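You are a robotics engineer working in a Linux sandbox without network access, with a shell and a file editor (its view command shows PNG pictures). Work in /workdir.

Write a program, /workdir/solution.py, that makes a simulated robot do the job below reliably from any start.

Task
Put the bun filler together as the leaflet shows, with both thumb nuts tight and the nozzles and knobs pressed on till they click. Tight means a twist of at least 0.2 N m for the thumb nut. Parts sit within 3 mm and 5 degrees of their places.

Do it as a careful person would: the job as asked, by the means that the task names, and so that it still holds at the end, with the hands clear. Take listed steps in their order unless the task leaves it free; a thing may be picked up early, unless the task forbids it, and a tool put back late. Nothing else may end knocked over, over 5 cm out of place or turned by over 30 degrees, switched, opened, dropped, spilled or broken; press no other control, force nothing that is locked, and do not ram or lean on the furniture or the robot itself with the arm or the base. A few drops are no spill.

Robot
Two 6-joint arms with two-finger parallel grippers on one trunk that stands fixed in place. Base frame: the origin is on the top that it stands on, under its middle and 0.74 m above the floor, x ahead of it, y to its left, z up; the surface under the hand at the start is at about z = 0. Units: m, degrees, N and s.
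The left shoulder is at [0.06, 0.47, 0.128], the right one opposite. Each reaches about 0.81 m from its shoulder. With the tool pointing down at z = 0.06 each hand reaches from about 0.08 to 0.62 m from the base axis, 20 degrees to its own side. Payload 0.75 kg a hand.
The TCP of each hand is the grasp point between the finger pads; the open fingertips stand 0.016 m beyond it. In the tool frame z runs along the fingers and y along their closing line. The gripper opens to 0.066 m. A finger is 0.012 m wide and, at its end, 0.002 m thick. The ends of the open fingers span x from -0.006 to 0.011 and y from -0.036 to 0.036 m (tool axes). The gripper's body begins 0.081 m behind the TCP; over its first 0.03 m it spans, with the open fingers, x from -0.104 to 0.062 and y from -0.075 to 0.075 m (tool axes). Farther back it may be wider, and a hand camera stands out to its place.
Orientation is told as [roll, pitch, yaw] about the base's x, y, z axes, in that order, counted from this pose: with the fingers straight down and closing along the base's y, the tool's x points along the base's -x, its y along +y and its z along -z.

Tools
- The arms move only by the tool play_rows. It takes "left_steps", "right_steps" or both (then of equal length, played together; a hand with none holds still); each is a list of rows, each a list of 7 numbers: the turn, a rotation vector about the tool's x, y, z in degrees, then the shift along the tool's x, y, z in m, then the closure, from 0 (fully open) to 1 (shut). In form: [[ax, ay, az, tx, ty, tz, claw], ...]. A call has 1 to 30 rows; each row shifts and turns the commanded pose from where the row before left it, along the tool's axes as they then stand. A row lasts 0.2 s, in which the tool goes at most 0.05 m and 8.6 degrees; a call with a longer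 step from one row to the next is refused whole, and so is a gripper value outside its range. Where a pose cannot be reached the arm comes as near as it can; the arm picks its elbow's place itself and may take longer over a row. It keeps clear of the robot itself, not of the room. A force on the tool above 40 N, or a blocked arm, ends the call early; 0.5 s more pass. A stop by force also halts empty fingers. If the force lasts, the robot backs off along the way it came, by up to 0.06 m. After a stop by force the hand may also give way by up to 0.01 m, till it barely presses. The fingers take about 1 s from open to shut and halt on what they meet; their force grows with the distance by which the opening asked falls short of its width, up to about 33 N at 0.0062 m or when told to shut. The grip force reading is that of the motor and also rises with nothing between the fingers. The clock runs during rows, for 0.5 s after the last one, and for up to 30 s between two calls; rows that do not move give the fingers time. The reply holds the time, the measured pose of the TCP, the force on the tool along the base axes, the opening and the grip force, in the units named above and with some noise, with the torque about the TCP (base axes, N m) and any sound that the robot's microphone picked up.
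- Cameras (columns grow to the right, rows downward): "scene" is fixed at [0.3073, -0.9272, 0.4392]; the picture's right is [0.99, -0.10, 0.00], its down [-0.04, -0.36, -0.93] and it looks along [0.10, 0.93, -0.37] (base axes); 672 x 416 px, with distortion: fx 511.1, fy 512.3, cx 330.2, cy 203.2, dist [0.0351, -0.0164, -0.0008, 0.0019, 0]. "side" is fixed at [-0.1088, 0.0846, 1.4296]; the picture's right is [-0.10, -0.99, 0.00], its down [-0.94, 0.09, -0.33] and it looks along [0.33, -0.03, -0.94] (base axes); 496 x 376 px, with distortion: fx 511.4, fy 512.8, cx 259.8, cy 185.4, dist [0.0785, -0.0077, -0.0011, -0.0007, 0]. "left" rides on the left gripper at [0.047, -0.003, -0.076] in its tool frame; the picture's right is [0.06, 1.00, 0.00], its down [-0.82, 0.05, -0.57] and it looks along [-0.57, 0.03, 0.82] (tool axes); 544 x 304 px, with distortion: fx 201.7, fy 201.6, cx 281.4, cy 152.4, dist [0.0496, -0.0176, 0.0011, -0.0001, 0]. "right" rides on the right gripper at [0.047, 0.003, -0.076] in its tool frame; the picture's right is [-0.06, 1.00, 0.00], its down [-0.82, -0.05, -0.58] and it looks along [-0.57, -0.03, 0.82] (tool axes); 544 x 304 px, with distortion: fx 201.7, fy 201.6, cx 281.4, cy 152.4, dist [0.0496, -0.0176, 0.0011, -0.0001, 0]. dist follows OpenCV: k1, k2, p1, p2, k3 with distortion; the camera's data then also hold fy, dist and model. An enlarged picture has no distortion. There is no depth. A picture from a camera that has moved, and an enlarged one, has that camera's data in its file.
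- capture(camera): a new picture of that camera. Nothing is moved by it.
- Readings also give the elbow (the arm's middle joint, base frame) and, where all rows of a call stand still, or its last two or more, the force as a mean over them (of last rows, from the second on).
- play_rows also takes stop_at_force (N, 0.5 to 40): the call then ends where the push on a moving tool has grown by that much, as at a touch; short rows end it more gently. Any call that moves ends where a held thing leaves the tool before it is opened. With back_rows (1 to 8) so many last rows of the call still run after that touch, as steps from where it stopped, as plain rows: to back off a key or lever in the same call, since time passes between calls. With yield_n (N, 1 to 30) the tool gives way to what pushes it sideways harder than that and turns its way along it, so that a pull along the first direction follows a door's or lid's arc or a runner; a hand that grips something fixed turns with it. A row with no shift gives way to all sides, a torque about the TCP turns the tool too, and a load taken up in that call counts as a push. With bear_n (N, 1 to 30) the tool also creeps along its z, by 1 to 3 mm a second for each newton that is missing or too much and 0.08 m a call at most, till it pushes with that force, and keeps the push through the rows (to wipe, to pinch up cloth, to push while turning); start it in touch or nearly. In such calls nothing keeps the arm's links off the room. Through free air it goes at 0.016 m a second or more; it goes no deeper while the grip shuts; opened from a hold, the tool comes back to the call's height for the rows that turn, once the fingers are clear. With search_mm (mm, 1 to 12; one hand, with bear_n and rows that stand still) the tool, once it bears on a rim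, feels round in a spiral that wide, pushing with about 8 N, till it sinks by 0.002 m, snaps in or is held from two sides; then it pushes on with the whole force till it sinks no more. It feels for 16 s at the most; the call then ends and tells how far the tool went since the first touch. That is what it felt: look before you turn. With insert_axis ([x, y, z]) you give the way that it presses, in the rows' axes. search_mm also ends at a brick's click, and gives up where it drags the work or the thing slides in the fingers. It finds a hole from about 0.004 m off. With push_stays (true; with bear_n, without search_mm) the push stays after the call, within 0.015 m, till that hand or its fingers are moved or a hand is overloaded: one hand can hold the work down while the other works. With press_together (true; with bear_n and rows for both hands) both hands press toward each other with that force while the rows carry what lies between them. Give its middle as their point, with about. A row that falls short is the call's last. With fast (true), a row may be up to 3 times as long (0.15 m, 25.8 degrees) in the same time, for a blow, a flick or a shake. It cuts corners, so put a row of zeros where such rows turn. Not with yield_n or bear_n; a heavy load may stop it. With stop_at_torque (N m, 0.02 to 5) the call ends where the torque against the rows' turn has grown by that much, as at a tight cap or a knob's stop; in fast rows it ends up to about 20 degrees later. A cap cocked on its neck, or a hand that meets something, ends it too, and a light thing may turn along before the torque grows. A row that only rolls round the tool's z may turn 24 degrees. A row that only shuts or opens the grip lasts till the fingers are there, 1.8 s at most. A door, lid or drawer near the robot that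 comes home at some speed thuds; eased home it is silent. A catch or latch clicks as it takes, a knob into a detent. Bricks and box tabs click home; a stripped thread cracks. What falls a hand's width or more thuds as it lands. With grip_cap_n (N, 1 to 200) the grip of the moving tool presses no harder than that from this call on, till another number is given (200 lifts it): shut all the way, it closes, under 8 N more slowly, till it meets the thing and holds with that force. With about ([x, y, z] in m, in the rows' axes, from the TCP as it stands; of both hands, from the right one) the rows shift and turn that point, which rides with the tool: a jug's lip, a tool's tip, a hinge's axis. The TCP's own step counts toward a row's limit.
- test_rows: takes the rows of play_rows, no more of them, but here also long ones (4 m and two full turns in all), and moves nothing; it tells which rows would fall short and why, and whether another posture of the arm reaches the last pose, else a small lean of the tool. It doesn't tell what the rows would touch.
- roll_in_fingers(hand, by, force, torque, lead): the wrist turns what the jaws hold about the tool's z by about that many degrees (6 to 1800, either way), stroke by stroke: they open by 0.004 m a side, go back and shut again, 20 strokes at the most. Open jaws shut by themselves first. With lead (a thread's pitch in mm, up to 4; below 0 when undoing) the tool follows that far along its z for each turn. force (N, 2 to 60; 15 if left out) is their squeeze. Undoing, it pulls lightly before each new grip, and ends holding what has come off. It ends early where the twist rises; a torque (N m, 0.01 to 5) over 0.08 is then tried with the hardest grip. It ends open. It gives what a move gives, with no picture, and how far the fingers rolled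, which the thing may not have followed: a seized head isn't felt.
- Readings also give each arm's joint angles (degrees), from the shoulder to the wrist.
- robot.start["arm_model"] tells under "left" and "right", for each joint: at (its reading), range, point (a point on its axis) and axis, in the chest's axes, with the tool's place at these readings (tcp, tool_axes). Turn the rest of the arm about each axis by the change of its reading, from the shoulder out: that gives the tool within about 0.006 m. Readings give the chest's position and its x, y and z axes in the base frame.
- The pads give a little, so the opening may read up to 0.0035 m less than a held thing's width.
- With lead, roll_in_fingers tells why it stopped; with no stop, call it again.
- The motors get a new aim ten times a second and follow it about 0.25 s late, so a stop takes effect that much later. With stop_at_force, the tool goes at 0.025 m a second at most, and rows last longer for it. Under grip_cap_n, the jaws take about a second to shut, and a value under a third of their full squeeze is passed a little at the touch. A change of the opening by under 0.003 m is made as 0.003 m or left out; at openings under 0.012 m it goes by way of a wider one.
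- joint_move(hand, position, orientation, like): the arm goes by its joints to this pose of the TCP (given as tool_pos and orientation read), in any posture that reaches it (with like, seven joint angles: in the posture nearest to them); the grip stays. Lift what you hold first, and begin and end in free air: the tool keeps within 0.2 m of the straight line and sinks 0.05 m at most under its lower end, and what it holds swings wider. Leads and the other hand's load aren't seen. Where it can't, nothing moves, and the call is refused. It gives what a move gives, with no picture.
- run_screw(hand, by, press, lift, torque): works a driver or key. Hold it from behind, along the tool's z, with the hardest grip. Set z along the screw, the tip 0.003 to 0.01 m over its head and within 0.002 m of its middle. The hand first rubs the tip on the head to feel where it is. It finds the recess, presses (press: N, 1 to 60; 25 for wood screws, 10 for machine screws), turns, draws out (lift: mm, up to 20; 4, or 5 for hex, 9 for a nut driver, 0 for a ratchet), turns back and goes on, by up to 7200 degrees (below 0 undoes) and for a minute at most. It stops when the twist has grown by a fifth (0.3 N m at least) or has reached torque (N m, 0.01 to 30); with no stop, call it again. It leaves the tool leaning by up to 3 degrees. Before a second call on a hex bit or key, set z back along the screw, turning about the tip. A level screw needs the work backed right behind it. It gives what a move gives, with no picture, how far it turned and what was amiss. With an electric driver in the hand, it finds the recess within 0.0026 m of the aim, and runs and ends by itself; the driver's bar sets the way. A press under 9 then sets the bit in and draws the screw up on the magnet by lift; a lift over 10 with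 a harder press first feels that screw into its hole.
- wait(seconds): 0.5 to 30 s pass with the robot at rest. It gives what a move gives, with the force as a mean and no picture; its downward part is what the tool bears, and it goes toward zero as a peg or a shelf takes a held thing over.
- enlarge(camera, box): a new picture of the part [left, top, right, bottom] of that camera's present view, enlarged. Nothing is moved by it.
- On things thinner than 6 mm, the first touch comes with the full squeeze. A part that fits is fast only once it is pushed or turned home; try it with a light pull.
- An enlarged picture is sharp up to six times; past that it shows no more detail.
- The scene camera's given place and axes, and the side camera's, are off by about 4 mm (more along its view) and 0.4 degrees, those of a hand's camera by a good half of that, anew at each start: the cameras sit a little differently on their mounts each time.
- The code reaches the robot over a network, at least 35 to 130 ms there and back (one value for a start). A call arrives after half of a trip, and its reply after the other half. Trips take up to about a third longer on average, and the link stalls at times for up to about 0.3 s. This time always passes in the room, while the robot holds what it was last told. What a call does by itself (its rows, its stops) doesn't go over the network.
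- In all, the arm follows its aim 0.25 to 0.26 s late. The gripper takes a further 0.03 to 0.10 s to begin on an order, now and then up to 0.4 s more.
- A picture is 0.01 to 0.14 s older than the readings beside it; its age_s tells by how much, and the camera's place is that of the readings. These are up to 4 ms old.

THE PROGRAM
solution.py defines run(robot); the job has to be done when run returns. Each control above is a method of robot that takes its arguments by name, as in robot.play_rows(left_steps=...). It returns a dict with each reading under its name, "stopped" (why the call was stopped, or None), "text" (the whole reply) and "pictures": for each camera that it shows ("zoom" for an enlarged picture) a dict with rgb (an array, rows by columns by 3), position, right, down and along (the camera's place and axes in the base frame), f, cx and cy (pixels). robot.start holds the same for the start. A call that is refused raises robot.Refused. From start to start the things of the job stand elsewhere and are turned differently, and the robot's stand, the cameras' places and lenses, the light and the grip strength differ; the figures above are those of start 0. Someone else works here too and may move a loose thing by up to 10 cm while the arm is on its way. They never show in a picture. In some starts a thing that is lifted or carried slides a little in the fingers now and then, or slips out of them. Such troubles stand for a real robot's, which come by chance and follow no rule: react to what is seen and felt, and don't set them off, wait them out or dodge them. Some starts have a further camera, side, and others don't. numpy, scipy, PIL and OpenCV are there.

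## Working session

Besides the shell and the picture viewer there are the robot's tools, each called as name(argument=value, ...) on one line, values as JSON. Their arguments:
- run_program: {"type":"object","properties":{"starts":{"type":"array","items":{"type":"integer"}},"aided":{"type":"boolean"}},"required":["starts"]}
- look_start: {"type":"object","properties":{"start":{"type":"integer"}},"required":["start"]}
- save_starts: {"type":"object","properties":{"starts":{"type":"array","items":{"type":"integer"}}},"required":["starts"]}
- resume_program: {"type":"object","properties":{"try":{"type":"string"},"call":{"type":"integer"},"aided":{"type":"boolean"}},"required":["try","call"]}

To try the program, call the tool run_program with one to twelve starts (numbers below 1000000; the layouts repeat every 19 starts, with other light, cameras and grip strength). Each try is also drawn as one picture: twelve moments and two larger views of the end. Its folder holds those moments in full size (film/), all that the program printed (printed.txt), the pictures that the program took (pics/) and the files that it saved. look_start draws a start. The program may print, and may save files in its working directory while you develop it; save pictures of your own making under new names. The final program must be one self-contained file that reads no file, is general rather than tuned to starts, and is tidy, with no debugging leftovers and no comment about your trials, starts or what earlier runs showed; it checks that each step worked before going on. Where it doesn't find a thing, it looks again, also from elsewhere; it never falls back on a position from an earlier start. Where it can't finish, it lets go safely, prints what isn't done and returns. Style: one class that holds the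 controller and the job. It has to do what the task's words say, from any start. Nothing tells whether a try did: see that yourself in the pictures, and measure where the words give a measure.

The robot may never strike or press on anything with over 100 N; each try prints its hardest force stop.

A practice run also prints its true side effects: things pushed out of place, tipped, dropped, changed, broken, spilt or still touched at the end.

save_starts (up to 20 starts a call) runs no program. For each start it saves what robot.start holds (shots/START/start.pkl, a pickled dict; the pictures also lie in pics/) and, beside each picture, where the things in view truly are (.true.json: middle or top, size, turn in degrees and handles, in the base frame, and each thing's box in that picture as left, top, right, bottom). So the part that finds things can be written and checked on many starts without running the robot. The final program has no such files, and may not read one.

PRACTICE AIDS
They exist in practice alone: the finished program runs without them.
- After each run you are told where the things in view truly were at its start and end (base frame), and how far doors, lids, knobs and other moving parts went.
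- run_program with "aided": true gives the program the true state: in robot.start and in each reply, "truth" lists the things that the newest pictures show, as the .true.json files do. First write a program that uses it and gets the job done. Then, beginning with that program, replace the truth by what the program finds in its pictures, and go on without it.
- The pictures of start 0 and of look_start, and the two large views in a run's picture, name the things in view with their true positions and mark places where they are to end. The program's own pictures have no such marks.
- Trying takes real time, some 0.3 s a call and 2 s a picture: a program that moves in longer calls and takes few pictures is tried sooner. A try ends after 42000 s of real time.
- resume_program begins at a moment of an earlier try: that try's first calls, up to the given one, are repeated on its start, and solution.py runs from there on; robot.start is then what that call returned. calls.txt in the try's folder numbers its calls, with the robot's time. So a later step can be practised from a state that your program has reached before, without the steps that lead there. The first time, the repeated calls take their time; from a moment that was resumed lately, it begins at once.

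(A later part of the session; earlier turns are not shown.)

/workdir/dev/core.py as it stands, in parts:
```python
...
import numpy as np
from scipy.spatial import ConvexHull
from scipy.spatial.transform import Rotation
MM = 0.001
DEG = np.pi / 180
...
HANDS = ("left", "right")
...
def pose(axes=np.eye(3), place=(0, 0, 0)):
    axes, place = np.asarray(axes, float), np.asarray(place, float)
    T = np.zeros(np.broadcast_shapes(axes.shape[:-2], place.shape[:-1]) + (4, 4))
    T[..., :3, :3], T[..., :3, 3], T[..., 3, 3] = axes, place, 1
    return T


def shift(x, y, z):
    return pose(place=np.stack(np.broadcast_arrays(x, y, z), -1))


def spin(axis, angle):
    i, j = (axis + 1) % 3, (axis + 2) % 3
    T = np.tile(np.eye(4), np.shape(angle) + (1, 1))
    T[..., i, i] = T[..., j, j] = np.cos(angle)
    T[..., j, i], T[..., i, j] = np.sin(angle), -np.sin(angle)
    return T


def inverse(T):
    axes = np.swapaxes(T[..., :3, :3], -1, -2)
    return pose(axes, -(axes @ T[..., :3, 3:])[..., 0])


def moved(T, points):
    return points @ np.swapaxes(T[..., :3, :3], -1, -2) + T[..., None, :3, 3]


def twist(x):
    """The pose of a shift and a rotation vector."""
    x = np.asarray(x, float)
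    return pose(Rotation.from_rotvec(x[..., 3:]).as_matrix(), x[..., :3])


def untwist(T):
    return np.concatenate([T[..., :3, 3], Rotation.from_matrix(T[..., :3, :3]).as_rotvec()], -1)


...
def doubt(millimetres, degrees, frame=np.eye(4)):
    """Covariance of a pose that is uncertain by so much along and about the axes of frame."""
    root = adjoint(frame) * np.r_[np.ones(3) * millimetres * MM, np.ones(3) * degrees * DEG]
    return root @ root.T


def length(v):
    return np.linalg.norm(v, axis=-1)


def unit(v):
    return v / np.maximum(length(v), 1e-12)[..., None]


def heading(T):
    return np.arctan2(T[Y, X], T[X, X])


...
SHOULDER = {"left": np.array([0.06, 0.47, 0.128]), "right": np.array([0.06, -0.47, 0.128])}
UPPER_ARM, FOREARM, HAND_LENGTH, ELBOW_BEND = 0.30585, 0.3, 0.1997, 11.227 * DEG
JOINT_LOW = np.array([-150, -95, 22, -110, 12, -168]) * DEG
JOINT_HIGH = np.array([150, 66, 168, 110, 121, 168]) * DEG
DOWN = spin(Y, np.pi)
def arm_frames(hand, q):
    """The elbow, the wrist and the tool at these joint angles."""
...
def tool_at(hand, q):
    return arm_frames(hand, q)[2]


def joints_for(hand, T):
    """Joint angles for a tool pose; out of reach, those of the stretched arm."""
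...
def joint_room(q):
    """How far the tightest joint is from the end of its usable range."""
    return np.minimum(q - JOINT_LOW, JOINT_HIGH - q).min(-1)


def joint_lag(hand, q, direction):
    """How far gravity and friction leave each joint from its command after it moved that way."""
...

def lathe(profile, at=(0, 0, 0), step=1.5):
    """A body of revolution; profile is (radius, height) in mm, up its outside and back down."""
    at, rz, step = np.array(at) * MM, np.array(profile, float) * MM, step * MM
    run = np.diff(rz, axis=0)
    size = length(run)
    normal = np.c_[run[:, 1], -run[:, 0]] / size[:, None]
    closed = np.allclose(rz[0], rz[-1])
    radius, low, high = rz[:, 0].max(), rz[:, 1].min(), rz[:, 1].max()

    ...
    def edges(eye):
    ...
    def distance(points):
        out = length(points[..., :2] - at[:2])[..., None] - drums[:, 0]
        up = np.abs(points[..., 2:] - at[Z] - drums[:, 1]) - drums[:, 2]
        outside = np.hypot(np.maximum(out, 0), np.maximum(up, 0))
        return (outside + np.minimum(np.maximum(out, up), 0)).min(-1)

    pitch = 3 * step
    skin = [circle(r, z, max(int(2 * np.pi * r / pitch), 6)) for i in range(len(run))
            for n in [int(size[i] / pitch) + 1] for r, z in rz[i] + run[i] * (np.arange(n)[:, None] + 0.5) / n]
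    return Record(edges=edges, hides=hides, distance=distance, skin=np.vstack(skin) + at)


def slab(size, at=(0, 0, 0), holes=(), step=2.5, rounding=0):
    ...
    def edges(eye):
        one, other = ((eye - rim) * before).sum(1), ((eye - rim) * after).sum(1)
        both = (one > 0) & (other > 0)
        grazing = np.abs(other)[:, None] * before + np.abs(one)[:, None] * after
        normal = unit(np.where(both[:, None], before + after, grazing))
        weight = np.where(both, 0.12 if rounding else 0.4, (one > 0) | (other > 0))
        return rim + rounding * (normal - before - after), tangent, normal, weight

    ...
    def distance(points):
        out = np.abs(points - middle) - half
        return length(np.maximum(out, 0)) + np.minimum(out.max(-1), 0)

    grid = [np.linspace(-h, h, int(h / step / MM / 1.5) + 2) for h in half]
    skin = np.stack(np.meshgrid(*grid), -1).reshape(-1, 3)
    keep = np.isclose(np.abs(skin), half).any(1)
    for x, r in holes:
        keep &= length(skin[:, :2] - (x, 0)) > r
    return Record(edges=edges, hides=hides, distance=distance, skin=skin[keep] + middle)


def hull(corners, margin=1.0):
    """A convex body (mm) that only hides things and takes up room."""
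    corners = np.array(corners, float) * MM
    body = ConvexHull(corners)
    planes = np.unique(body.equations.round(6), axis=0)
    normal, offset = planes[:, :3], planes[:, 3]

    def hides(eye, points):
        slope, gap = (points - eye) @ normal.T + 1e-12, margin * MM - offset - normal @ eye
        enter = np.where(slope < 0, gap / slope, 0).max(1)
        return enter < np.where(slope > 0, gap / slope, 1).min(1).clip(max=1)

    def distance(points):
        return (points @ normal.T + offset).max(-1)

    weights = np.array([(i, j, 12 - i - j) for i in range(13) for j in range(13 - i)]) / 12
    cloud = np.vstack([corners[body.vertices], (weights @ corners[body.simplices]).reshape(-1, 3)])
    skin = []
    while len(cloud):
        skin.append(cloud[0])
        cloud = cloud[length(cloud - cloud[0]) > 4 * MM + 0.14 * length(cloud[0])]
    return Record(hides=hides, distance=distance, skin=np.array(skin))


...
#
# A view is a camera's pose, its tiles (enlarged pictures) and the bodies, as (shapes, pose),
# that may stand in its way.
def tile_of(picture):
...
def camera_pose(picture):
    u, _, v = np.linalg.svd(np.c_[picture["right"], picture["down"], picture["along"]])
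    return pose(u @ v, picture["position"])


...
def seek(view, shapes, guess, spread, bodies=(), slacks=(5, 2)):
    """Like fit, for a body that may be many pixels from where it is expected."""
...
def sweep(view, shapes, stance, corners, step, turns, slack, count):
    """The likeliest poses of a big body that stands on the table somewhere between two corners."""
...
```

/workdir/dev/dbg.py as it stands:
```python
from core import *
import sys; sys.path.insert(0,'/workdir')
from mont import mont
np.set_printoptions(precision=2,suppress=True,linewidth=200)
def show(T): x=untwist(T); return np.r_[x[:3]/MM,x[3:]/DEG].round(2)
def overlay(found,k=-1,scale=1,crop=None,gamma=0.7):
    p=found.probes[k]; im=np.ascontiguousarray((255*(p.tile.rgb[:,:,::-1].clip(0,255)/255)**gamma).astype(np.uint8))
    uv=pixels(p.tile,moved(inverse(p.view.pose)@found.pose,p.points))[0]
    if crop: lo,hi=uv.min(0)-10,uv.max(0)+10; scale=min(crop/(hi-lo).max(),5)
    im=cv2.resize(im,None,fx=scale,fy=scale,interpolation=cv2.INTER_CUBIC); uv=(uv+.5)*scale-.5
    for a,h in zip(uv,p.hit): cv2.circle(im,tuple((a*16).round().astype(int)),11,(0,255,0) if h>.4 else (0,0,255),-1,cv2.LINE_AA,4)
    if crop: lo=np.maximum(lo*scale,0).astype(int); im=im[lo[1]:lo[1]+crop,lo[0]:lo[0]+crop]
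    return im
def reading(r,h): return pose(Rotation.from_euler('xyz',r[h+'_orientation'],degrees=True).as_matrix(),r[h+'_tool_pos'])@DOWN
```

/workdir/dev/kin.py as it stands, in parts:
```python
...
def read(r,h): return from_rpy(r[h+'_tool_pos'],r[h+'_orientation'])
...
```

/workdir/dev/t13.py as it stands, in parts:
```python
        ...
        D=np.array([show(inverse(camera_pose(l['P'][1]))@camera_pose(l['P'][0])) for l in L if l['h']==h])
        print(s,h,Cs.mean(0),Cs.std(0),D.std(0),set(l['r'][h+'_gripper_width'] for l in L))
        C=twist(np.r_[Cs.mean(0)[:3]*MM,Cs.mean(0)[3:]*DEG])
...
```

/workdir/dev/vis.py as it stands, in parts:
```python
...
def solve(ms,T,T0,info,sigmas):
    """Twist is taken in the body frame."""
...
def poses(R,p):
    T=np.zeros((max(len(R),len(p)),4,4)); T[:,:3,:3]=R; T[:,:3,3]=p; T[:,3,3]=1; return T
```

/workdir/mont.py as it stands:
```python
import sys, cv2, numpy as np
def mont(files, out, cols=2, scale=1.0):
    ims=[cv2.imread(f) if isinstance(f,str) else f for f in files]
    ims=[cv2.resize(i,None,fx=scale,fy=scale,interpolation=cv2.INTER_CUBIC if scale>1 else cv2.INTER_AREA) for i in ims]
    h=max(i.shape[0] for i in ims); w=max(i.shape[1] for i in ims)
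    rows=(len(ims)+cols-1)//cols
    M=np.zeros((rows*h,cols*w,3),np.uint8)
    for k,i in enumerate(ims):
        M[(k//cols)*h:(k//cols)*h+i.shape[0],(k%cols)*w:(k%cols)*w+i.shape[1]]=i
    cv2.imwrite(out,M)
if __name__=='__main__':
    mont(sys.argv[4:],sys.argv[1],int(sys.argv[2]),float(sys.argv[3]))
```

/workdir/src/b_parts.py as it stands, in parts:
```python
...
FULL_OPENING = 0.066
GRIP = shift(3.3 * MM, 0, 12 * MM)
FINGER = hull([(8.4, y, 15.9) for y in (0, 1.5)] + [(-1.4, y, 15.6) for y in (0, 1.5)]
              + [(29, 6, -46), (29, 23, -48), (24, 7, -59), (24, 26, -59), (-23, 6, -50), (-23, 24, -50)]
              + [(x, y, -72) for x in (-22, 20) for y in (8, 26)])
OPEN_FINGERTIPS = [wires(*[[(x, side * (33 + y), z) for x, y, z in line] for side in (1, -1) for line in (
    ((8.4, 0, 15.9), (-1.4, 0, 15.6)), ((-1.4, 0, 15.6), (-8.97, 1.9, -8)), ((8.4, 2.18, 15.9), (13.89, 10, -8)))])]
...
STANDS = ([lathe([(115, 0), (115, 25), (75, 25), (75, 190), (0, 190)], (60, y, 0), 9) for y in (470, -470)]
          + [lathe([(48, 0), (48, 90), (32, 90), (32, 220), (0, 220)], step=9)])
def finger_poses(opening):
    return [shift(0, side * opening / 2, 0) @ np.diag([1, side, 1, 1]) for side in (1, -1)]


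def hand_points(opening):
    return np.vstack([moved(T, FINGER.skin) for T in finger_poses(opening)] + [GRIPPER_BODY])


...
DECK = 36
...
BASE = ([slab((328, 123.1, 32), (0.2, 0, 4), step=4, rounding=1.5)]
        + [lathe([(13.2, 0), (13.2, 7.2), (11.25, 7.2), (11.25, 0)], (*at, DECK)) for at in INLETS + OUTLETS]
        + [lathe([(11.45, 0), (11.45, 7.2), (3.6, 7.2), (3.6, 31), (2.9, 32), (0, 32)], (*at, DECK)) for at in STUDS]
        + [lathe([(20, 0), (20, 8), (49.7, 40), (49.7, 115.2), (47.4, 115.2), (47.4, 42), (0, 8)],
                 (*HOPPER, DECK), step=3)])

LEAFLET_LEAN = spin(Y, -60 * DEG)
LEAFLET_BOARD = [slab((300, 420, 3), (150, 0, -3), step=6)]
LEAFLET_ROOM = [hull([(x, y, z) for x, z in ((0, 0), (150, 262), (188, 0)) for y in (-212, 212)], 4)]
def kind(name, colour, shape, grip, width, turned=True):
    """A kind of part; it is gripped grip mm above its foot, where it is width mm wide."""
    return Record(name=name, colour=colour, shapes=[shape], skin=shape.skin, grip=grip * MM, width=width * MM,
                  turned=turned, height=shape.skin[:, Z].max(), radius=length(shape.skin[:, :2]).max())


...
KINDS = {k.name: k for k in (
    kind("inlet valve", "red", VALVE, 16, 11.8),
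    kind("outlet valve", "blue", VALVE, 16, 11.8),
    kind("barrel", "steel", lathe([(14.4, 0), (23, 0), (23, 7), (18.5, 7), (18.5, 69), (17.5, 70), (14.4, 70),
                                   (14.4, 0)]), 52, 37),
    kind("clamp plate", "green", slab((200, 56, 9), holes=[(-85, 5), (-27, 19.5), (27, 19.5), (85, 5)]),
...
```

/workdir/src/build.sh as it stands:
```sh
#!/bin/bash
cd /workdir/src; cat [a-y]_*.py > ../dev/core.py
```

```bash
cd /workdir/src; cat > d_motion.py <<'E'


# ---------------------------------------------------------------- the controller and the job

class BunFillerAssembler:

    def __init__(self, robot):
        self.robot = robot
        self.reply = robot.start
        self.sounds = []
        self.arms = {hand: Record(command=self.read_pose(hand), claw=0.0, held=None, hold=None,
                                  direction=np.zeros(6), bias=np.zeros(6), offset=np.zeros(6),
                                  mount=inverse(self.read_pose(hand)) @ camera_pose(robot.start["pictures"][hand]))
                     for hand in HANDS}
        self.base = self.leaflet = None
        self.things = []
        self.clutter = np.zeros((0, 3))

    # ------------------------------------------------------------ readings

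    def read_pose(self, hand):
        axes = Rotation.from_euler("xyz", self.reply[hand + "_orientation"], degrees=True).as_matrix()
        return pose(axes, self.reply[hand + "_tool_pos"]) @ DOWN

    def joints(self, hand):
        return joints_for(hand, self.read_pose(hand)) + self.arms[hand].offset

    def tool(self, hand):
        return tool_at(hand, self.joints(hand))

    def opening(self, hand):
        return self.reply[hand + "_gripper_width"]

    # ------------------------------------------------------------ moving

    def play(self, hand, commands, rest=1, **options):
        """Sends the tool through these commanded poses.  True if nothing stopped it."""
        arm, rows = self.arms[hand], []
        for target in commands:
            step = untwist(inverse(arm.command) @ target)
            pieces = int(max(length(step[:3]) / 0.048, length(step[3:]) / (8.4 * DEG))) + 1
            for piece in np.diff(np.linspace(0, 1, pieces + 1)):
                rows.append([*(piece * step[3:] / DEG), *(piece * step[:3]), arm.claw])
                step[:3] = step[:3] @ twist(piece * step)[:3, :3]
            arm.command = target
        rows = np.array(rows + [[0] * 6 + [arm.claw]] * rest, float).tolist()
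        for first in range(0, len(rows), 30):
            self.reply = self.robot.play_rows(**{hand + "_steps": rows[first:first + 30]}, **options)
            if self.reply["stopped"]:
                arm.command, arm.direction, arm.bias = self.read_pose(hand), np.zeros(6), np.zeros(6)
                return False
        return True

    def drive(self, hand, path, speed=1.0, **options):
        """Follows a path of true joint angles, leading each joint by what its friction holds back."""
        arm = self.arms[hand]
        path = np.vstack([self.joints(hand), path])
        tools = tool_at(hand, path)
        steps = untwist(inverse(tools[:-1]) @ tools[1:])
        cost = np.maximum(length(steps[:, :3]) / 0.04, length(steps[:, 3:]) / (7.5 * DEG)) / speed
        clock = np.r_[0, np.cumsum(cost + 1e-9)]
        count = int(clock[-1] + 1.2 * min(np.sqrt(clock[-1]), 2) + 0.8) or 1
        pace = np.minimum(np.minimum(np.arange(count) + 1, (count - np.arange(count)) * 0.6), 2)
        times = np.cumsum(pace) / pace.sum() * clock[-1]
        before, commands = path[0], []
        for q in np.transpose([np.interp(times, clock, joint) for joint in path.T]):
            arm.direction = np.clip(arm.direction + (q - before) / (0.1 * DEG), -1, 1)
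            commands.append(q - arm.offset - joint_lag(hand, q, arm.direction) - arm.bias * (clock[-1] < 3))
            before = q
        if not self.play(hand, tool_at(hand, commands), **options):
            return False
        lag = joint_lag(hand, path[-1], arm.direction)
        arm.bias = np.clip(self.joints(hand) - arm.offset - commands[-1] - lag, -0.6 * DEG, 0.6 * DEG)
        return True

    @staticmethod
    def line(hand, start, end):
        """Joint angles along the straight way between two tool poses."""
        step = untwist(inverse(start) @ end)
        count = int(max(length(step[:3]) / 0.008, length(step[3:]) / (4 * DEG))) + 1
        return joints_for(hand, start @ twist(np.outer(np.arange(1, count + 1) / count, step)))

    def glide(self, hand, target, speed=0.4, **options):
        return self.drive(hand, self.line(hand, self.tool(hand), target), speed, **options)

    def settle(self, hand, target, point, within=0.5 * MM, tries=6):
        """Trims the tool until point, given in its frame, is where the target pose wants it."""
        arm, at = self.arms[hand], pose(place=point)
        for _ in range(tries):
            q = self.joints(hand)
            now = tool_at(hand, q) @ at
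            miss = untwist(inverse(now) @ target @ at)
            if length(miss[:3]) < within and length(miss[3:]) < 0.9 * DEG:
                return True
            rates = untwist(inverse(now) @ tool_at(hand, q + 1e-4 * np.eye(6)) @ at).T / 1e-4
            weight = 1 / np.repeat([0.2 * MM, 0.5 * DEG], 3)
            rates, miss, stiff = rates * weight[:, None], miss * weight, np.zeros(6)
            friction = (joint_lag(hand, q, -1) - joint_lag(hand, q, 1)) / DEG
            for _ in range(3):
                change = np.linalg.solve(rates.T @ rates + np.diag(stiff + 1e3), rates.T @ miss)
                stiff = np.where(change * arm.direction < 0, (2 * friction / DEG) ** 2, stiff)
            if not self.drive(hand, [q + change], 0.3):
                return False
        return False

    def set_opening(self, hand, opening, rest=1):
        self.arms[hand].claw = float(np.clip(1 - opening / FULL_OPENING, 0, 1))
        return self.play(hand, [], rest)

    # ------------------------------------------------------------ keeping clear

    def bodies(self, without=()):
        """Everything known to stand on the table, as (shapes, pose)."""
        found = [(thing.kind.shapes, thing.pose) for thing in self.things
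                 if thing.state != "held" and not any(thing is other for other in without)]
        found += [(STANDS, np.eye(4))]
        found += [(BASE, self.base)] if self.base is not None else []
        return found + ([(LEAFLET_ROOM, self.leaflet)] if self.leaflet is not None else [])

    def clearance(self, hand, q, points, without=(), far=0.04):
        """For each posture, the least gap between the room and the forearm or the tool's points."""
        elbow, wrist, tool = arm_frames(hand, q)
        share = np.linspace(0, 0.6, 5)[:, None]
        forearm = wrist[:, None, :3, 3] * (1 - share) + elbow[:, None, :3, 3] * share
        cloud = np.concatenate([moved(tool, points), forearm], 1)
        girth = np.r_[np.zeros(len(points)), np.full(len(share), 0.04)]
        leeway = np.r_[np.where(points[:, Z] > -0.04, far, 0), np.zeros(len(share))]
        gap = np.minimum(cloud[..., Z] + leeway, far + girth)
        for shapes, T in self.bodies(without):
            for shape in shapes:
                corners = moved(T, shape.box)
                near = ((cloud > corners.min(0) - 2 * far) & (cloud < corners.max(0) + 2 * far)).all(-1)
                if near.any():
                    gap[near] = np.minimum(gap[near], shape.distance(moved(inverse(T), cloud[near])))
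        if len(self.clutter):
            near = cloud[..., Z] < CLUTTER_HEIGHT + far
            aside = cKDTree(self.clutter[:, :2]).query(cloud[near][:, :2], distance_upper_bound=far)[0]
            gap[near] = np.minimum(gap[near], np.maximum(aside, cloud[near][:, Z] - CLUTTER_HEIGHT))
        return (gap - girth).min(1)

    def carried_points(self, hand):
        arm = self.arms[hand]
        points = hand_points(self.opening(hand))
        return np.vstack([points, moved(arm.hold, arm.held.kind.skin[::3])]) if arm.held else points

    def raised(self, hand, T, height):
        """Postures that take the tool straight up to height, drawn in where the arm is too short."""
        up = shift(0, 0, np.linspace(0, max(height - T[Z, 3], 0), 8)[1:]) @ T
        wrist = up[:, :3, 3] - up[:, :3, Z] * HAND_LENGTH - SHOULDER[hand]
        reach = max(length(T[:3, 3] - T[:3, Z] * HAND_LENGTH - SHOULDER[hand]), 0.58)
        excess = length(wrist[:, :2]) - np.sqrt(np.maximum(reach ** 2 - wrist[:, Z] ** 2, 0))
        up[:, :2, 3] -= unit(wrist[:, :2]) * np.maximum(excess, 0)[:, None]
        return np.clip(joints_for(hand, up), JOINT_LOW - 4 * DEG, JOINT_HIGH + 4 * DEG)

    def travel(self, hand, goal, without=()):
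        """Takes the tool to a pose by the shortest of several ways that is clear."""
        other = HANDS[hand == "left"]
        if length(self.tool(other)[:2, 3] - self.home(other)[:2, 3]) > 0.05:
            self.move_clear(other, self.home(other))
        return self.move_clear(hand, goal, without)

    def move_clear(self, hand, goal, without=()):
        start, points = self.tool(hand), self.carried_points(hand)
        first, last = self.joints(hand), joints_for(hand, goal)
        ways = [[first, last]]
        for via in ([], [joints_for(hand, self.home(hand))]):
            for height in (0.14, 0.2, 0.26, 0.32)[2 * len(via):]:
                ways.append([first, *self.raised(hand, start, height), *via,
                             *self.raised(hand, goal, height)[::-1], last])
        best = None
        for way in map(np.array, ways):
            run = np.r_[0, np.cumsum((np.abs(np.diff(way, axis=0)) * (0.6, 0.6, 0.4, 0.2, 0.2, 0.1)).max(1) + 1e-9)]
            at = np.linspace(0, run[-1], int(run[-1] / 0.012) + 2)
            path = np.transpose([np.interp(at, run, joint) for joint in way.T])
            gap = self.clearance(hand, path, points, without)
            low = moved(tool_at(hand, path), points)[..., Z].min(1)
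            short = 0
            for have, want in ((gap, 0.025), (low, 0.04)):
                need = np.minimum(0.6 * have[0] + 0.12 * at, 0.6 * have[-1] + 0.12 * at[::-1]).clip(max=want)
                short = max(short, (need - have)[1:].max())
            if best is None or short < best[0] - MM:
                best = short, path
            if short <= 0:
                break
        return self.drive(hand, best[1][1:], 0.8 if self.arms[hand].held else 1.0)

    @staticmethod
    def home(hand):
        side = np.sign(SHOULDER[hand][Y])
        return shift(0.29, 0.38 * side, 0.27) @ spin(Z, -20 * DEG * side) @ DOWN
E
cat > e_looking.py <<'E'

    # ------------------------------------------------------------ looking

    def enlarge(self, camera, box):
        self.reply = self.robot.enlarge(camera=camera, box=[int(round(edge)) for edge in box])
        return self.reply["pictures"]["zoom"]

    def look(self, camera, focus=None, wide=True):
        """A view with a tile of the whole picture and one that just holds the focus points."""
        lens = self.robot.start["pictures"][camera]
        size = np.array(lens["rgb"].shape[1::-1])
        boxes = [(0, 0, *size)] if wide else []
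        if focus is not None:
            seen = moved(inverse(self.camera(camera)), focus)
            uv = seen[:, :2] / np.maximum(seen[:, 2:], 0.02) * lens["f"] + (lens["cx"], lens["cy"])
            half = np.clip((uv.max(0) - uv.min(0)) / 2 + 14, (60, 40), size / 2)
            middle = np.clip((uv.max(0) + uv.min(0)) / 2, half, size - half)
            boxes.append((*(middle - half), *(middle + half)))
        tiles = [tile_of(self.enlarge(camera, box)) for box in boxes]
        fingers = [([FINGER], self.tool(hand) @ T) for hand in HANDS for T in finger_poses(self.opening(hand))]
        return Record(camera=camera, pose=self.camera(camera), tiles=tiles, bodies=fingers)

    def camera(self, camera):
        if camera in HANDS:
            return self.tool(camera) @ self.arms[camera].mount
        return camera_pose(self.robot.start["pictures"][camera])

    def viewpoints(self, hand, point, distance, tilts=(-20, 0, 15, 30), margin=0.035):
        """Clear postures from which the hand's camera sees the point, just past the fingertips."""
        tilt, turn = (a.ravel() * DEG for a in np.meshgrid(tilts, np.arange(0, 360, 15)))
        sight = self.arms[hand].mount[:3, 3] + distance * np.array([-0.27, 0, 0.96])
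        q = joints_for(hand, shift(*point) @ spin(Z, turn) @ spin(Y, -tilt) @ DOWN @ shift(*-sight))
        q = q[joint_room(q) > 4 * DEG]
        q = q[self.clearance(hand, q, hand_points(FULL_OPENING)) > margin]
        return q[tool_at(hand, q)[:, Z, 3] > 0.06]

    # ------------------------------------------------------------ calibrating

    def measure_mount(self, hand):
        """Places the hand's camera by where it sees the open fingertips."""
        arm, tool = self.arms[hand], self.tool(hand)
        view = self.look(hand, moved(tool, OPEN_FINGERTIPS[0].edges(None)[0]))
        view.bodies = []
        found = seek(view, OPEN_FINGERTIPS, tool, doubt(4, 0.2))
        if found.quality > 0.7:
            arm.mount = inverse(found.pose) @ view.pose
        return found.quality > 0.7

    def find_standing(self, views, shapes, stance, corners, turns):
        """The place on the table that most of the views agree on for a big body, or None."""
        votes = []
        for view in views:
            fits = []
            for T in sweep(view, shapes, stance, corners, 0.01, turns, 4, 4):
                eye = doubt(5, 3 if view.camera in HANDS else 0.4, inverse(T) @ view.pose)
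                fits.append(seek(view, shapes, T, eye + doubt((8, 8, 0.1), (0.05, 0.05, 3), inverse(stance))))
            found = max(fits, key=lambda f: f.quality * np.sqrt(f.extent))
            votes.append((found.quality * np.sqrt(found.extent), found.pose @ inverse(stance), found.quality))

        def support(T):
            gaps = [untwist(inverse(T) @ other) for _, other, _ in votes]
            return sum(vote[0] for vote, gap in zip(votes, gaps) if length(gap[:2]) < 0.05 and abs(gap[5]) < 0.2)

        _, T, quality = max(votes, key=lambda vote: support(vote[1]))
        return shift(*T[:2, 3], 0) @ spin(Z, heading(T)) if quality > 0.25 else None

    def calibrate(self):
        """Finds each arm's joint offsets and camera mount, and the base, from views of the base."""
        spread = np.r_[np.tile(np.r_[np.array([1, 0.7, 0.7, 2.5, 2, 2.5]) * DEG, [0.5 * MM] * 3, [0.3 * DEG] * 3], 2),
                       12 * MM, 12 * MM, 3 * DEG]
        state, covariance, sightings = np.zeros(27), np.diag(spread ** 2), []
        base, mounts = self.base, {hand: self.arms[hand].mount for hand in HANDS}

        def unpack(x, hand):
            own = x[..., 12 * HANDS.index(hand):][..., :12]
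            return (own[..., :6], GRIP @ twist(own[..., 6:]) @ inverse(GRIP) @ mounts[hand],
                    base @ shift(x[..., 24], x[..., 25], 0) @ spin(Z, x[..., 26]))

        def misfit(hand, q, seen):
            offset, mount, where = unpack(np.vstack([state, state + 1e-6 * np.eye(27)]), hand)
            miss = untwist(inverse(tool_at(hand, q + offset) @ mount @ seen) @ where)
            return miss[0], (miss[1:] - miss[0]).T / 1e-6

        for hand in HANDS:
            visited = []
            for number in range(12):
                q = self.calibration_posture(hand, number, visited)
                if q is None:
                    continue
                visited.append(q)
                self.travel(hand, tool_at(hand, q))
                view = self.look(hand, moved(self.base, BASE_FEATURES))
                q = joints_for(hand, self.read_pose(hand))
                rates = misfit(hand, q, inverse(view.pose) @ self.base)[1]
                expected = rates @ covariance @ rates.T + doubt(2, 0.5)
                found = seek(view, BASE, self.base, expected, [b for b in self.bodies() if b[0] is not BASE])
                if found.quality < 0.25 or found.extent < 300:
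                    continue
                seen = inverse(view.pose) @ found.pose
                noise = 2 * np.linalg.inv(found.information + np.eye(6)) + doubt(0.4, 0.1, inverse(seen))
                sightings.append((hand, q, seen, np.linalg.inv(noise)))
                for _ in range(5):
                    information, pull = np.diag(spread ** -2), -state / spread ** 2
                    for *sighting, weight in sightings:
                        miss, rates = misfit(*sighting)
                        weight = weight / (1 + (miss @ weight @ miss / 15 if len(sightings) > 2 else 0))
                        information, pull = information + rates.T @ weight @ rates, pull - rates.T @ weight @ miss
                    covariance = np.linalg.inv(information)
                    state = state + covariance @ pull
                for name, arm in self.arms.items():
                    arm.offset, arm.mount, self.base = unpack(state, name)
                if sum(sighting[0] == hand for sighting in sightings) >= 9:
                    break
        self.sightings = sightings

    def calibration_posture(self, hand, number, visited):
        """A posture that sees the base and is as unlike those visited as can be."""
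        aims = moved(self.base, np.array([(0.06, 0, 0.04), (0, 0, 0.05)]))
        distances = ((0.32, 0.28), (0.26, 0.3), (0.17, 0.21, 0.25))[min(number // 2, 2)]
        q = np.vstack([self.viewpoints(hand, aim, distance) for aim in aims for distance in distances])
        if not len(q):
            return None
        weight = np.array([3, 2, 1.5, 1.5, 1.5, 0.6])
        travel = length((q - self.joints(hand)) * weight)
        novelty = np.min([length((q - other) * weight) for other in visited], 0) if visited else 0
        return q[np.argmax(novelty - 0.3 * travel)]

    def get_bearings(self):
        fixed = [camera for camera in ("scene", "side") if camera in self.robot.start["pictures"]]
        for hand in HANDS:
            self.set_opening(hand, FULL_OPENING)
            self.measure_mount(hand)
        views = [self.look(hand) for hand in HANDS]
        for hand in HANDS:
            self.move_clear(hand, self.home(hand))
        middle = np.array([(x, y, z) for x in (0.2, 0.75) for y in (-0.35, 0.4) for z in (0, 0.2)])
        views = [self.look(camera, middle, wide=False) for camera in fixed] + views
        self.base = self.find_standing(views, BASE, np.eye(4), ((0.26, -0.22), (0.54, 0.26)),
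                                       np.arange(0, 360, 6) * DEG)
        self.leaflet = self.find_standing(views, LEAFLET_BOARD, LEAFLET_LEAN, ((0.42, -0.3), (0.7, 0.3)),
                                          np.arange(-30, 31, 3) * DEG)
        self.calibrate()
E
python3 - <<'E'
p='a_geometry.py'; s=open(p).read()
s=s.replace("import ConvexHull","import ConvexHull, cKDTree")
s=s.replace("def lathe(",'''def solid(skin, **methods):
    box = np.stack(np.meshgrid(*np.c_[skin.min(0), skin.max(0)]), -1).reshape(-1, 3)
    return Record(skin=skin, box=box, **methods)


def lathe(''',1)
s=s.replace("Record(edges=edges, hides=hides, distance=distance, skin=np.vstack(skin) + at)","solid(np.vstack(skin) + at, edges=edges, hides=hides, distance=distance)")
s=s.replace("Record(edges=edges, hides=hides, distance=distance, skin=skin[keep] + middle)","solid(skin[keep] + middle, edges=edges, hides=hides, distance=distance)")
s=s.replace("Record(hides=hides, distance=distance, skin=np.array(skin))","solid(np.array(skin), hides=hides, distance=distance)")
s=s.replace('''    cloud = np.vstack([corners[body.vertices], (weights @ corners[body.simplices]).reshape(-1, 3)])
    skin = []
    while len(cloud):
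        skin.append(cloud[0])
        cloud = cloud[length(cloud - cloud[0]) > 4 * MM + 0.14 * length(cloud[0])]
''','''    cloud = np.vstack([corners[body.vertices], (weights @ corners[body.simplices]).reshape(-1, 3)])
    skin = []
    while len(cloud):
        skin.append(cloud[0])
        cloud = cloud[length(cloud - cloud[0]) > 3 * MM + 0.14 * length(cloud[0])]
''')
open(p,'w').write(s)
p='b_parts.py'; s=open(p).read()
s=s.replace("LEAFLET_LEAN =","BASE_FEATURES = np.array([(x, y, DECK) for x in (-40, 165) for y in (-62, 62)]) * MM\n\nCLUTTER_HEIGHT = 0.11\nLEAFLET_LEAN =",1).replace("step=3)])\n\nBASE_F","step=3)])\nBASE_F")
open(p,'w').write(s)
E
./build.sh; cd ../dev; cat > harness.py <<'E'
"""Practice harness: logging, overlays, checkpoints."""
import sys,os,pickle,time,copy,traceback
import core
from dbg import *
class Tap:
    def __init__(s,robot): s._r=robot; s.n=0; s.start=robot.start; s.Refused=robot.Refused; s.t=robot.start['time_s']; s.f=open('log.txt','a',buffering=1); s.texts=open('texts.txt','a',buffering=1)
    def __getattr__(s,k):
        fn=getattr(s._r,k)
        def call(**a):
            r=fn(**a); s.n+=1; s.t=r.get('time_s',s.t)
            if k!='enlarge':
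                s.texts.write(f'--- {s.n} {k} {({x:(y if not x.endswith("steps") else len(y)) for x,y in a.items()})}\n{r["text"]}\n')
                if r['stopped']: s.log('STOP',r['stopped'])
            return r
        return call
    def log(s,*a): s.f.write(f'[{s.n} {s.t:.0f}s] '+' '.join(f'{x:.2f}' if isinstance(x,float) else str(x) for x in a)+'\n')
class P(pickle.Pickler):
    def persistent_id(s,o):
        if isinstance(o,Record) and getattr(o,'name',None) in KINDS and KINDS[o.name] is o: return o.name
class U(pickle.Unpickler):
    def persistent_load(s,n): return KINDS[n]
def dump(o,f): P(open(f,'wb')).dump(o)
def load(f): return U(open(f,'rb')).load()
def checkpoint(job,name):
    st={k:v for k,v in vars(job).items() if k not in('robot','reply') and not callable(v)}
    dump(dict(st=st,n=job.robot.n,pics=job.robot.start['pictures'],t=job.robot.t),f'ck_{name}.pkl'); job.robot.log('checkpoint',name)
def restore(cls,tap,path):
    d=load(path); job=cls.__new__(cls); vars(job).update(d['st']); job.robot=tap; job.reply=tap.start; tap.start=dict(tap.start,pictures=d['pics']); tap.n=d['n']; return job
def snap(job,name,im):
    os.makedirs('dbg',exist_ok=True); cv2.imwrite(f'dbg/{job.robot.n:04d}_{name}.jpg',im,[cv2.IMWRITE_JPEG_QUALITY,88])
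def slim(view):
    return Record(camera=view.camera,pose=view.pose,fingers=[T for _,T in view.bodies],pics=[t.pic for t in view.tiles])
def fat(v):
    return Record(camera=v.camera,pose=v.pose,bodies=[([FINGER],T) for T in v.fingers],tiles=[tile_of(dict(p,rgb=cv2.imread(p['rgb'])[:,:,::-1]) if isinstance(p['rgb'],str) else p) for p in v.pics])
_tile=core.tile_of
def _tile_of(p):
    t=_tile(p); t.pic=p; return t
core.tile_of=_tile_of
E
cat > ../solution.py <<'E'
import sys; sys.path.insert(0,'/workdir/dev')
from harness import *
def run(robot):
    tap=Tap(robot); job=BunFillerAssembler(tap); views=[]
    look=job.look
    def look2(*a,**k):
        v=look(*a,**k); w=slim(v); views.append(w)
        if v.camera in HANDS: w.read=job.read_pose(v.camera); w.given=camera_pose(v.tiles[-1].pic); w.arm=copy.deepcopy(job.arms[v.camera])
        return v
    job.look=look2
    s0=core.seek
    def seek2(view,shapes,guess,*a,**k):
        f=s0(view,shapes,guess,*a,**k)
        if job.leaflet is not None: tap.log('seek',view.camera,f.quality,f.extent,show(inverse(guess)@f.pose)); snap(job,'base',overlay(f))
        return f
    core.seek=seek2
    job.get_bearings()
    for h in HANDS: tap.log(h,job.arms[h].offset/DEG,show(job.arms[h].mount))
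    print('base',show(job.base),'leaflet',show(job.leaflet))
    dump(views,'views.pkl'); checkpoint(job,'cal')
E
```

```text
(no output)
```

run_program(starts=[0,2,4,11], aided=true)

```text
start 0: the program crashed; ended at 1 s after 3 calls; force stops 0; side effects: none; picture: runs/009_start0/film.png
truly, at the start (base frame, m): filler base middle [0.404, 0.005, 0.076], turned -90.0 degrees; inlet valve middle [0.282, 0.111, 0.011], turned -2.0 degrees; outlet valve middle [0.475, -0.188, 0.011], turned 172.0 degrees; pump barrel middle [0.193, 0.233, 0.035], turned -137.0 degrees; piston middle [0.638, -0.284, 0.044], turned 81.0 degrees; rod guide middle [0.47, -0.263, 0.008], turned 119.0 degrees; inlet valve middle [0.323, -0.285, 0.011], turned 68.0 degrees; outlet valve middle [0.444, -0.332, 0.011], turned -169.0 degrees; pump barrel middle [0.245, 0.395, 0.035], turned -36.0 degrees; piston middle [0.156, -0.262, 0.044], turned -156.0 degrees; rod guide middle [0.513, -0.074, 0.008], turned -97.0 degrees; clamp plate middle [0.17, 0.075, 0.005], turned 67.0 degrees; push bar middle [0.381, 0.266, 0.007], turned -153.0 degrees; hopper lid middle [0.585, 0.338, 0.018], turned 109.0 degrees; thumb nut middle [0.34, -0.228, 0.011], turned 26.0 degrees; nozzle middle [0.169, -0.168, 0.018], turned 114.0 degrees
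truly, at the end (base frame, m): filler base middle [0.404, 0.005, 0.076], turned -90.0 degrees; inlet valve middle [0.282, 0.111, 0.011], turned -2.0 degrees; outlet valve middle [0.475, -0.188, 0.011], turned 172.0 degrees; pump barrel middle [0.193, 0.233, 0.035], turned -137.0 degrees; piston middle [0.638, -0.284, 0.044], turned 81.0 degrees; rod guide middle [0.47, -0.263, 0.008], turned 119.0 degrees; inlet valve middle [0.323, -0.285, 0.011], turned 68.0 degrees; outlet valve middle [0.444, -0.332, 0.011], turned -169.0 degrees; pump barrel middle [0.245, 0.395, 0.035], turned -36.0 degrees; piston middle [0.156, -0.262, 0.044], turned -156.0 degrees; rod guide middle [0.513, -0.074, 0.008], turned -97.0 degrees; clamp plate middle [0.17, 0.075, 0.005], turned 67.0 degrees; push bar middle [0.381, 0.266, 0.007], turned -153.0 degrees; hopper lid middle [0.585, 0.338, 0.018], turned 109.0 degrees; thumb nut middle [0.34, -0.228, 0.011], turned 26.0 degrees; nozzle middle [0.169, -0.168, 0.018], turned 114.0 degrees
Traceback (most recent call last):
  File "solution.py", line 17, in run
    job.get_bearings()
    ~~~~~~~~~~~~~~~~^^
  File "/workdir/dev/core.py", line 856, in get_bearings
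    self.measure_mount(hand)
    ~~~~~~~~~~~~~~~~~~^^^^^^
  File "/workdir/dev/core.py", line 766, in measure_mount
    view = self.look(hand, moved(tool, OPEN_FINGERTIPS[0].edges(None)[0]))
  File "solution.py", line 7, in look2
    v=look(*a,**k); w=slim(v); views.append(w)
  File "/workdir/dev/core.py", line 744, in look
    fingers = [([FINGER], self.tool(hand) @ T) for hand in HANDS for T in finger_poses(self.opening(hand))]
                                                                                       ~~~~~~~~~~~~^^^^^^
  File "/workdir/dev/core.py", line 566, in opening
    return self.reply[hand + "_gripper_width"]
           ~~~~~~~~~~^^^^^^^^^^^^^^^^^^^^^^^^^
KeyError: 'left_gripper_width'

start 2: the program crashed; ended at 1 s after 3 calls; force stops 0; side effects: none; picture: runs/009_start2/film.png
truly, at the start (base frame, m): filler base middle [0.444, -0.091, 0.076], turned 84.0 degrees; inlet valve middle [0.361, 0.19, 0.011], turned -115.0 degrees; outlet valve middle [0.227, -0.109, 0.011], turned -44.0 degrees; pump barrel middle [0.322, -0.034, 0.035], turned 90.0 degrees; piston middle [0.378, -0.299, 0.044], turned -159.0 degrees; rod guide middle [0.153, -0.201, 0.008], turned 134.0 degrees; inlet valve middle [0.316, -0.152, 0.011], turned -35.0 degrees; outlet valve middle [0.433, -0.369, 0.011], turned -27.0 degrees; pump barrel middle [0.14, 0.161, 0.035], turned 97.0 degrees; piston middle [0.267, -0.182, 0.044], turned 15.0 degrees; rod guide middle [0.552, -0.323, 0.008], turned 123.0 degrees; clamp plate middle [0.225, 0.343, 0.005], turned -46.0 degrees; push bar middle [0.436, 0.22, 0.007], turned 98.0 degrees; hopper lid middle [0.558, 0.269, 0.018], turned -29.0 degrees; thumb nut middle [0.285, -0.393, 0.011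], turned -58.0 degrees; nozzle middle [0.122, -0.311, 0.018], turned -147.0 degrees
truly, at the end (base frame, m): filler base middle [0.444, -0.091, 0.076], turned 84.0 degrees; inlet valve middle [0.361, 0.19, 0.011], turned -115.0 degrees; outlet valve middle [0.227, -0.109, 0.011], turned -44.0 degrees; pump barrel middle [0.322, -0.034, 0.035], turned 90.0 degrees; piston middle [0.378, -0.299, 0.044], turned -159.0 degrees; rod guide middle [0.153, -0.201, 0.008], turned 134.0 degrees; inlet valve middle [0.316, -0.152, 0.011], turned -35.0 degrees; outlet valve middle [0.433, -0.369, 0.011], turned -27.0 degrees; pump barrel middle [0.14, 0.161, 0.035], turned 97.0 degrees; piston middle [0.267, -0.182, 0.044], turned 15.0 degrees; rod guide middle [0.552, -0.323, 0.008], turned 123.0 degrees; clamp plate middle [0.225, 0.343, 0.005], turned -46.0 degrees; push bar middle [0.436, 0.22, 0.007], turned 98.0 degrees; hopper lid middle [0.558, 0.269, 0.018], turned -29.0 degrees; thumb nut middle [0.285, -0.393, 0.011], turned -58.0 degrees; nozzle middle [0.122, -0.311, 0.018], turned -147.0 degrees
Traceback (most recent call last):
  File "solution.py", line 17, in run
    job.get_bearings()
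    ~~~~~~~~~~~~~~~~^^
  File "/workdir/dev/core.py", line 856, in get_bearings
    self.measure_mount(hand)
    ~~~~~~~~~~~~~~~~~~^^^^^^
  File "/workdir/dev/core.py", line 766, in measure_mount
    view = self.look(hand, moved(tool, OPEN_FINGERTIPS[0].edges(None)[0]))
  File "solution.py", line 7, in look2
    v=look(*a,**k); w=slim(v); views.append(w)
  File "/workdir/dev/core.py", line 744, in look
    fingers = [([FINGER], self.tool(hand) @ T) for hand in HANDS for T in finger_poses(self.opening(hand))]
                                                                                       ~~~~~~~~~~~~^^^^^^
  File "/workdir/dev/core.py", line 566, in opening
    return self.reply[hand + "_gripper_width"]
           ~~~~~~~~~~^^^^^^^^^^^^^^^^^^^^^^^^^
KeyError: 'left_gripper_width'

start 4: the program crashed; ended at 1 s after 3 calls; force stops 0; side effects: none; picture: runs/009_start4/film.png
truly, at the start (base frame, m): filler base middle [0.398, 0.17, 0.076], turned -90.0 degrees; inlet valve middle [0.138, 0.036, 0.011], turned -80.0 degrees; outlet valve middle [0.252, -0.135, 0.011], turned -113.0 degrees; pump barrel middle [0.27, 0.474, 0.035], turned 40.0 degrees; piston middle [0.472, -0.088, 0.044], turned 6.0 degrees; rod guide middle [0.54, -0.238, 0.008], turned -56.0 degrees; inlet valve middle [0.339, -0.119, 0.011], turned -47.0 degrees; outlet valve middle [0.429, -0.118, 0.011], turned 177.0 degrees; pump barrel middle [0.288, 0.351, 0.035], turned 100.0 degrees; piston middle [0.261, 0.12, 0.044], turned 55.0 degrees; rod guide middle [0.268, 0.235, 0.008], turned -153.0 degrees; clamp plate middle [0.135, 0.221, 0.005], turned 50.0 degrees; push bar middle [0.503, 0.449, 0.007], turned 110.0 degrees; hopper lid middle [0.636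, 0.505, 0.018], turned -36.0 degrees; thumb nut middle [0.344, -0.21, 0.011], turned -94.0 degrees; nozzle middle [0.19, -0.045, 0.018], turned 134.0 degrees
truly, at the end (base frame, m): filler base middle [0.398, 0.17, 0.076], turned -90.0 degrees; inlet valve middle [0.138, 0.036, 0.011], turned -80.0 degrees; outlet valve middle [0.252, -0.135, 0.011], turned -113.0 degrees; pump barrel middle [0.27, 0.474, 0.035], turned 40.0 degrees; piston middle [0.472, -0.088, 0.044], turned 6.0 degrees; rod guide middle [0.54, -0.238, 0.008], turned -56.0 degrees; inlet valve middle [0.339, -0.119, 0.011], turned -47.0 degrees; outlet valve middle [0.429, -0.118, 0.011], turned 177.0 degrees; pump barrel middle [0.288, 0.351, 0.035], turned 100.0 degrees; piston middle [0.261, 0.12, 0.044], turned 55.0 degrees; rod guide middle [0.268, 0.235, 0.008], turned -153.0 degrees; clamp plate middle [0.135, 0.221, 0.005], turned 50.0 degrees; push bar middle [0.503, 0.449, 0.007], turned 110.0 degrees; hopper lid middle [0.636, 0.505, 0.018], turned -36.0 degrees; thumb nut middle [0.344, -0.21, 0.011], turned -94.0 degrees; nozzle middle [0.19, -0.045, 0.018], turned 134.0 degrees
Traceback (most recent call last):
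  File "solution.py", line 17, in run
    job.get_bearings()
    ~~~~~~~~~~~~~~~~^^
  File "/workdir/dev/core.py", line 856, in get_bearings
    self.measure_mount(hand)
    ~~~~~~~~~~~~~~~~~~^^^^^^
  File "/workdir/dev/core.py", line 766, in measure_mount
    view = self.look(hand, moved(tool, OPEN_FINGERTIPS[0].edges(None)[0]))
  File "solution.py", line 7, in look2
    v=look(*a,**k); w=slim(v); views.append(w)
  File "/workdir/dev/core.py", line 744, in look
    fingers = [([FINGER], self.tool(hand) @ T) for hand in HANDS for T in finger_poses(self.opening(hand))]
                                                                                       ~~~~~~~~~~~~^^^^^^
  File "/workdir/dev/core.py", line 566, in opening
    return self.reply[hand + "_gripper_width"]
           ~~~~~~~~~~^^^^^^^^^^^^^^^^^^^^^^^^^
KeyError: 'left_gripper_width'

start 11: the program crashed; ended at 1 s after 3 calls; force stops 0; side effects: none; picture: runs/009_start11/film.png
truly, at the start (base frame, m): filler base middle [0.348, 0.02, 0.076], turned -90.0 degrees; inlet valve middle [0.192, 0.071, 0.011], turned 22.0 degrees; outlet valve middle [0.11, 0.016, 0.011], turned 6.0 degrees; pump barrel middle [0.308, 0.264, 0.035], turned -34.0 degrees; piston middle [0.392, -0.257, 0.044], turned -138.0 degrees; rod guide middle [0.419, -0.362, 0.008], turned 1.0 degrees; inlet valve middle [0.24, -0.031, 0.011], turned -48.0 degrees; outlet valve middle [0.451, -0.151, 0.011], turned 55.0 degrees; pump barrel middle [0.403, 0.383, 0.035], turned 115.0 degrees; piston middle [0.149, -0.307, 0.044], turned 67.0 degrees; rod guide middle [0.148, -0.153, 0.008], turned -108.0 degrees; clamp plate middle [0.227, 0.271, 0.005], turned -93.0 degrees; push bar middle [0.122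, 0.152, 0.007], turned 84.0 degrees; hopper lid middle [0.532, 0.273, 0.018], turned -11.0 degrees; thumb nut middle [0.26, -0.222, 0.011], turned 135.0 degrees; nozzle middle [0.456, 0.07, 0.018], turned -87.0 degrees
truly, at the end (base frame, m): filler base middle [0.348, 0.02, 0.076], turned -90.0 degrees; inlet valve middle [0.192, 0.071, 0.011], turned 22.0 degrees; outlet valve middle [0.11, 0.016, 0.011], turned 6.0 degrees; pump barrel middle [0.308, 0.264, 0.035], turned -34.0 degrees; piston middle [0.392, -0.257, 0.044], turned -138.0 degrees; rod guide middle [0.419, -0.362, 0.008], turned 1.0 degrees; inlet valve middle [0.24, -0.031, 0.011], turned -48.0 degrees; outlet valve middle [0.451, -0.151, 0.011], turned 55.0 degrees; pump barrel middle [0.403, 0.383, 0.035], turned 115.0 degrees; piston middle [0.149, -0.307, 0.044], turned 67.0 degrees; rod guide middle [0.148, -0.153, 0.008], turned -108.0 degrees; clamp plate middle [0.227, 0.271, 0.005], turned -93.0 degrees; push bar middle [0.122, 0.152, 0.007], turned 84.0 degrees; hopper lid middle [0.532, 0.273, 0.018], turned -11.0 degrees; thumb nut middle [0.26, -0.222, 0.011], turned 135.0 degrees; nozzle middle [0.456, 0.07, 0.018], turned -87.0 degrees
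Traceback (most recent call last):
  File "solution.py", line 17, in run
    job.get_bearings()
    ~~~~~~~~~~~~~~~~^^
  File "/workdir/dev/core.py", line 856, in get_bearings
    self.measure_mount(hand)
    ~~~~~~~~~~~~~~~~~~^^^^^^
  File "/workdir/dev/core.py", line 766, in measure_mount
    view = self.look(hand, moved(tool, OPEN_FINGERTIPS[0].edges(None)[0]))
  File "solution.py", line 7, in look2
    v=look(*a,**k); w=slim(v); views.append(w)
  File "/workdir/dev/core.py", line 744, in look
    fingers = [([FINGER], self.tool(hand) @ T) for hand in HANDS for T in finger_poses(self.opening(hand))]
                                                                                       ~~~~~~~~~~~~^^^^^^
  File "/workdir/dev/core.py", line 566, in opening
    return self.reply[hand + "_gripper_width"]
           ~~~~~~~~~~^^^^^^^^^^^^^^^^^^^^^^^^^
KeyError: 'left_gripper_width'
```

```bash
cd /workdir/src; python3 - <<'E'
p='e_looking.py'; s=open(p).read()
s=s.replace('''        self.reply = self.robot.enlarge(camera=camera, box=[int(round(edge)) for edge in box])
        return self.reply["pictures"]["zoom"]''','''        return self.robot.enlarge(camera=camera, box=[int(round(edge)) for edge in box])["pictures"]["zoom"]''')
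open(p,'w').write(s)
p='../solution.py'; s=open(p).read()
s=s.replace("        return v\n","""        if v.camera in HANDS:
            r=tap.wait(seconds=0.5); c=tap.enlarge(camera=v.camera,box=[0,0,60,40]); h=v.camera
            tap.log('C',h,show(inverse(w.read)@w.given)[:3],show(inverse(reading(r,h))@camera_pose(c['pictures']['zoom']))[:3],'creep',show(inverse(w.read)@reading(r,h))[:3],[t.rgb.shape[:2] for t in v.tiles],list(c)[:9] if tap.n<9 else '')
        return v
""")
open(p,'w').write(s)
E
./build.sh
```

```text
(no output)
```

run_program(starts=[0], aided=true)

```text
start 0: the program ran to its end; ended at 136 s after 112 calls; force stops 0; side effects: none; picture: runs/010_start0/film.png
truly, at the start (base frame, m): filler base middle [0.404, 0.005, 0.076], turned -90.0 degrees; inlet valve middle [0.282, 0.111, 0.011], turned -2.0 degrees; outlet valve middle [0.475, -0.188, 0.011], turned 172.0 degrees; pump barrel middle [0.193, 0.233, 0.035], turned -137.0 degrees; piston middle [0.638, -0.284, 0.044], turned 81.0 degrees; rod guide middle [0.47, -0.263, 0.008], turned 119.0 degrees; inlet valve middle [0.323, -0.285, 0.011], turned 68.0 degrees; outlet valve middle [0.444, -0.332, 0.011], turned -169.0 degrees; pump barrel middle [0.245, 0.395, 0.035], turned -36.0 degrees; piston middle [0.156, -0.262, 0.044], turned -156.0 degrees; rod guide middle [0.513, -0.074, 0.008], turned -97.0 degrees; clamp plate middle [0.17, 0.075, 0.005], turned 67.0 degrees; push bar middle [0.381, 0.266, 0.007], turned -153.0 degrees; hopper lid middle [0.585, 0.338, 0.018], turned 109.0 degrees; thumb nut middle [0.34, -0.228, 0.011], turned 26.0 degrees; nozzle middle [0.169, -0.168, 0.018], turned 114.0 degrees
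truly, at the end (base frame, m): filler base middle [0.404, 0.005, 0.076], turned -90.0 degrees; inlet valve middle [0.282, 0.111, 0.011], turned -2.0 degrees; outlet valve middle [0.475, -0.188, 0.011], turned 172.0 degrees; pump barrel middle [0.193, 0.233, 0.035], turned -137.0 degrees; piston middle [0.638, -0.284, 0.044], turned 81.0 degrees; rod guide middle [0.47, -0.263, 0.008], turned 119.0 degrees; inlet valve middle [0.323, -0.285, 0.011], turned 68.0 degrees; outlet valve middle [0.444, -0.332, 0.011], turned -169.0 degrees; pump barrel middle [0.245, 0.395, 0.035], turned -36.0 degrees; piston middle [0.156, -0.262, 0.044], turned -156.0 degrees; rod guide middle [0.513, -0.074, 0.008], turned -97.0 degrees; clamp plate middle [0.17, 0.075, 0.005], turned 67.0 degrees; push bar middle [0.381, 0.266, 0.007], turned -153.0 degrees; hopper lid middle [0.585, 0.338, 0.018], turned 109.0 degrees; thumb nut middle [0.34, -0.228, 0.011], turned 26.0 degrees; nozzle middle [0.169, -0.168, 0.018], turned 114.0 degrees
base [407.78   6.87   0.     0.     0.   -89.69] leaflet [549.33 -22.55   0.     0.     0.    -0.39]
```

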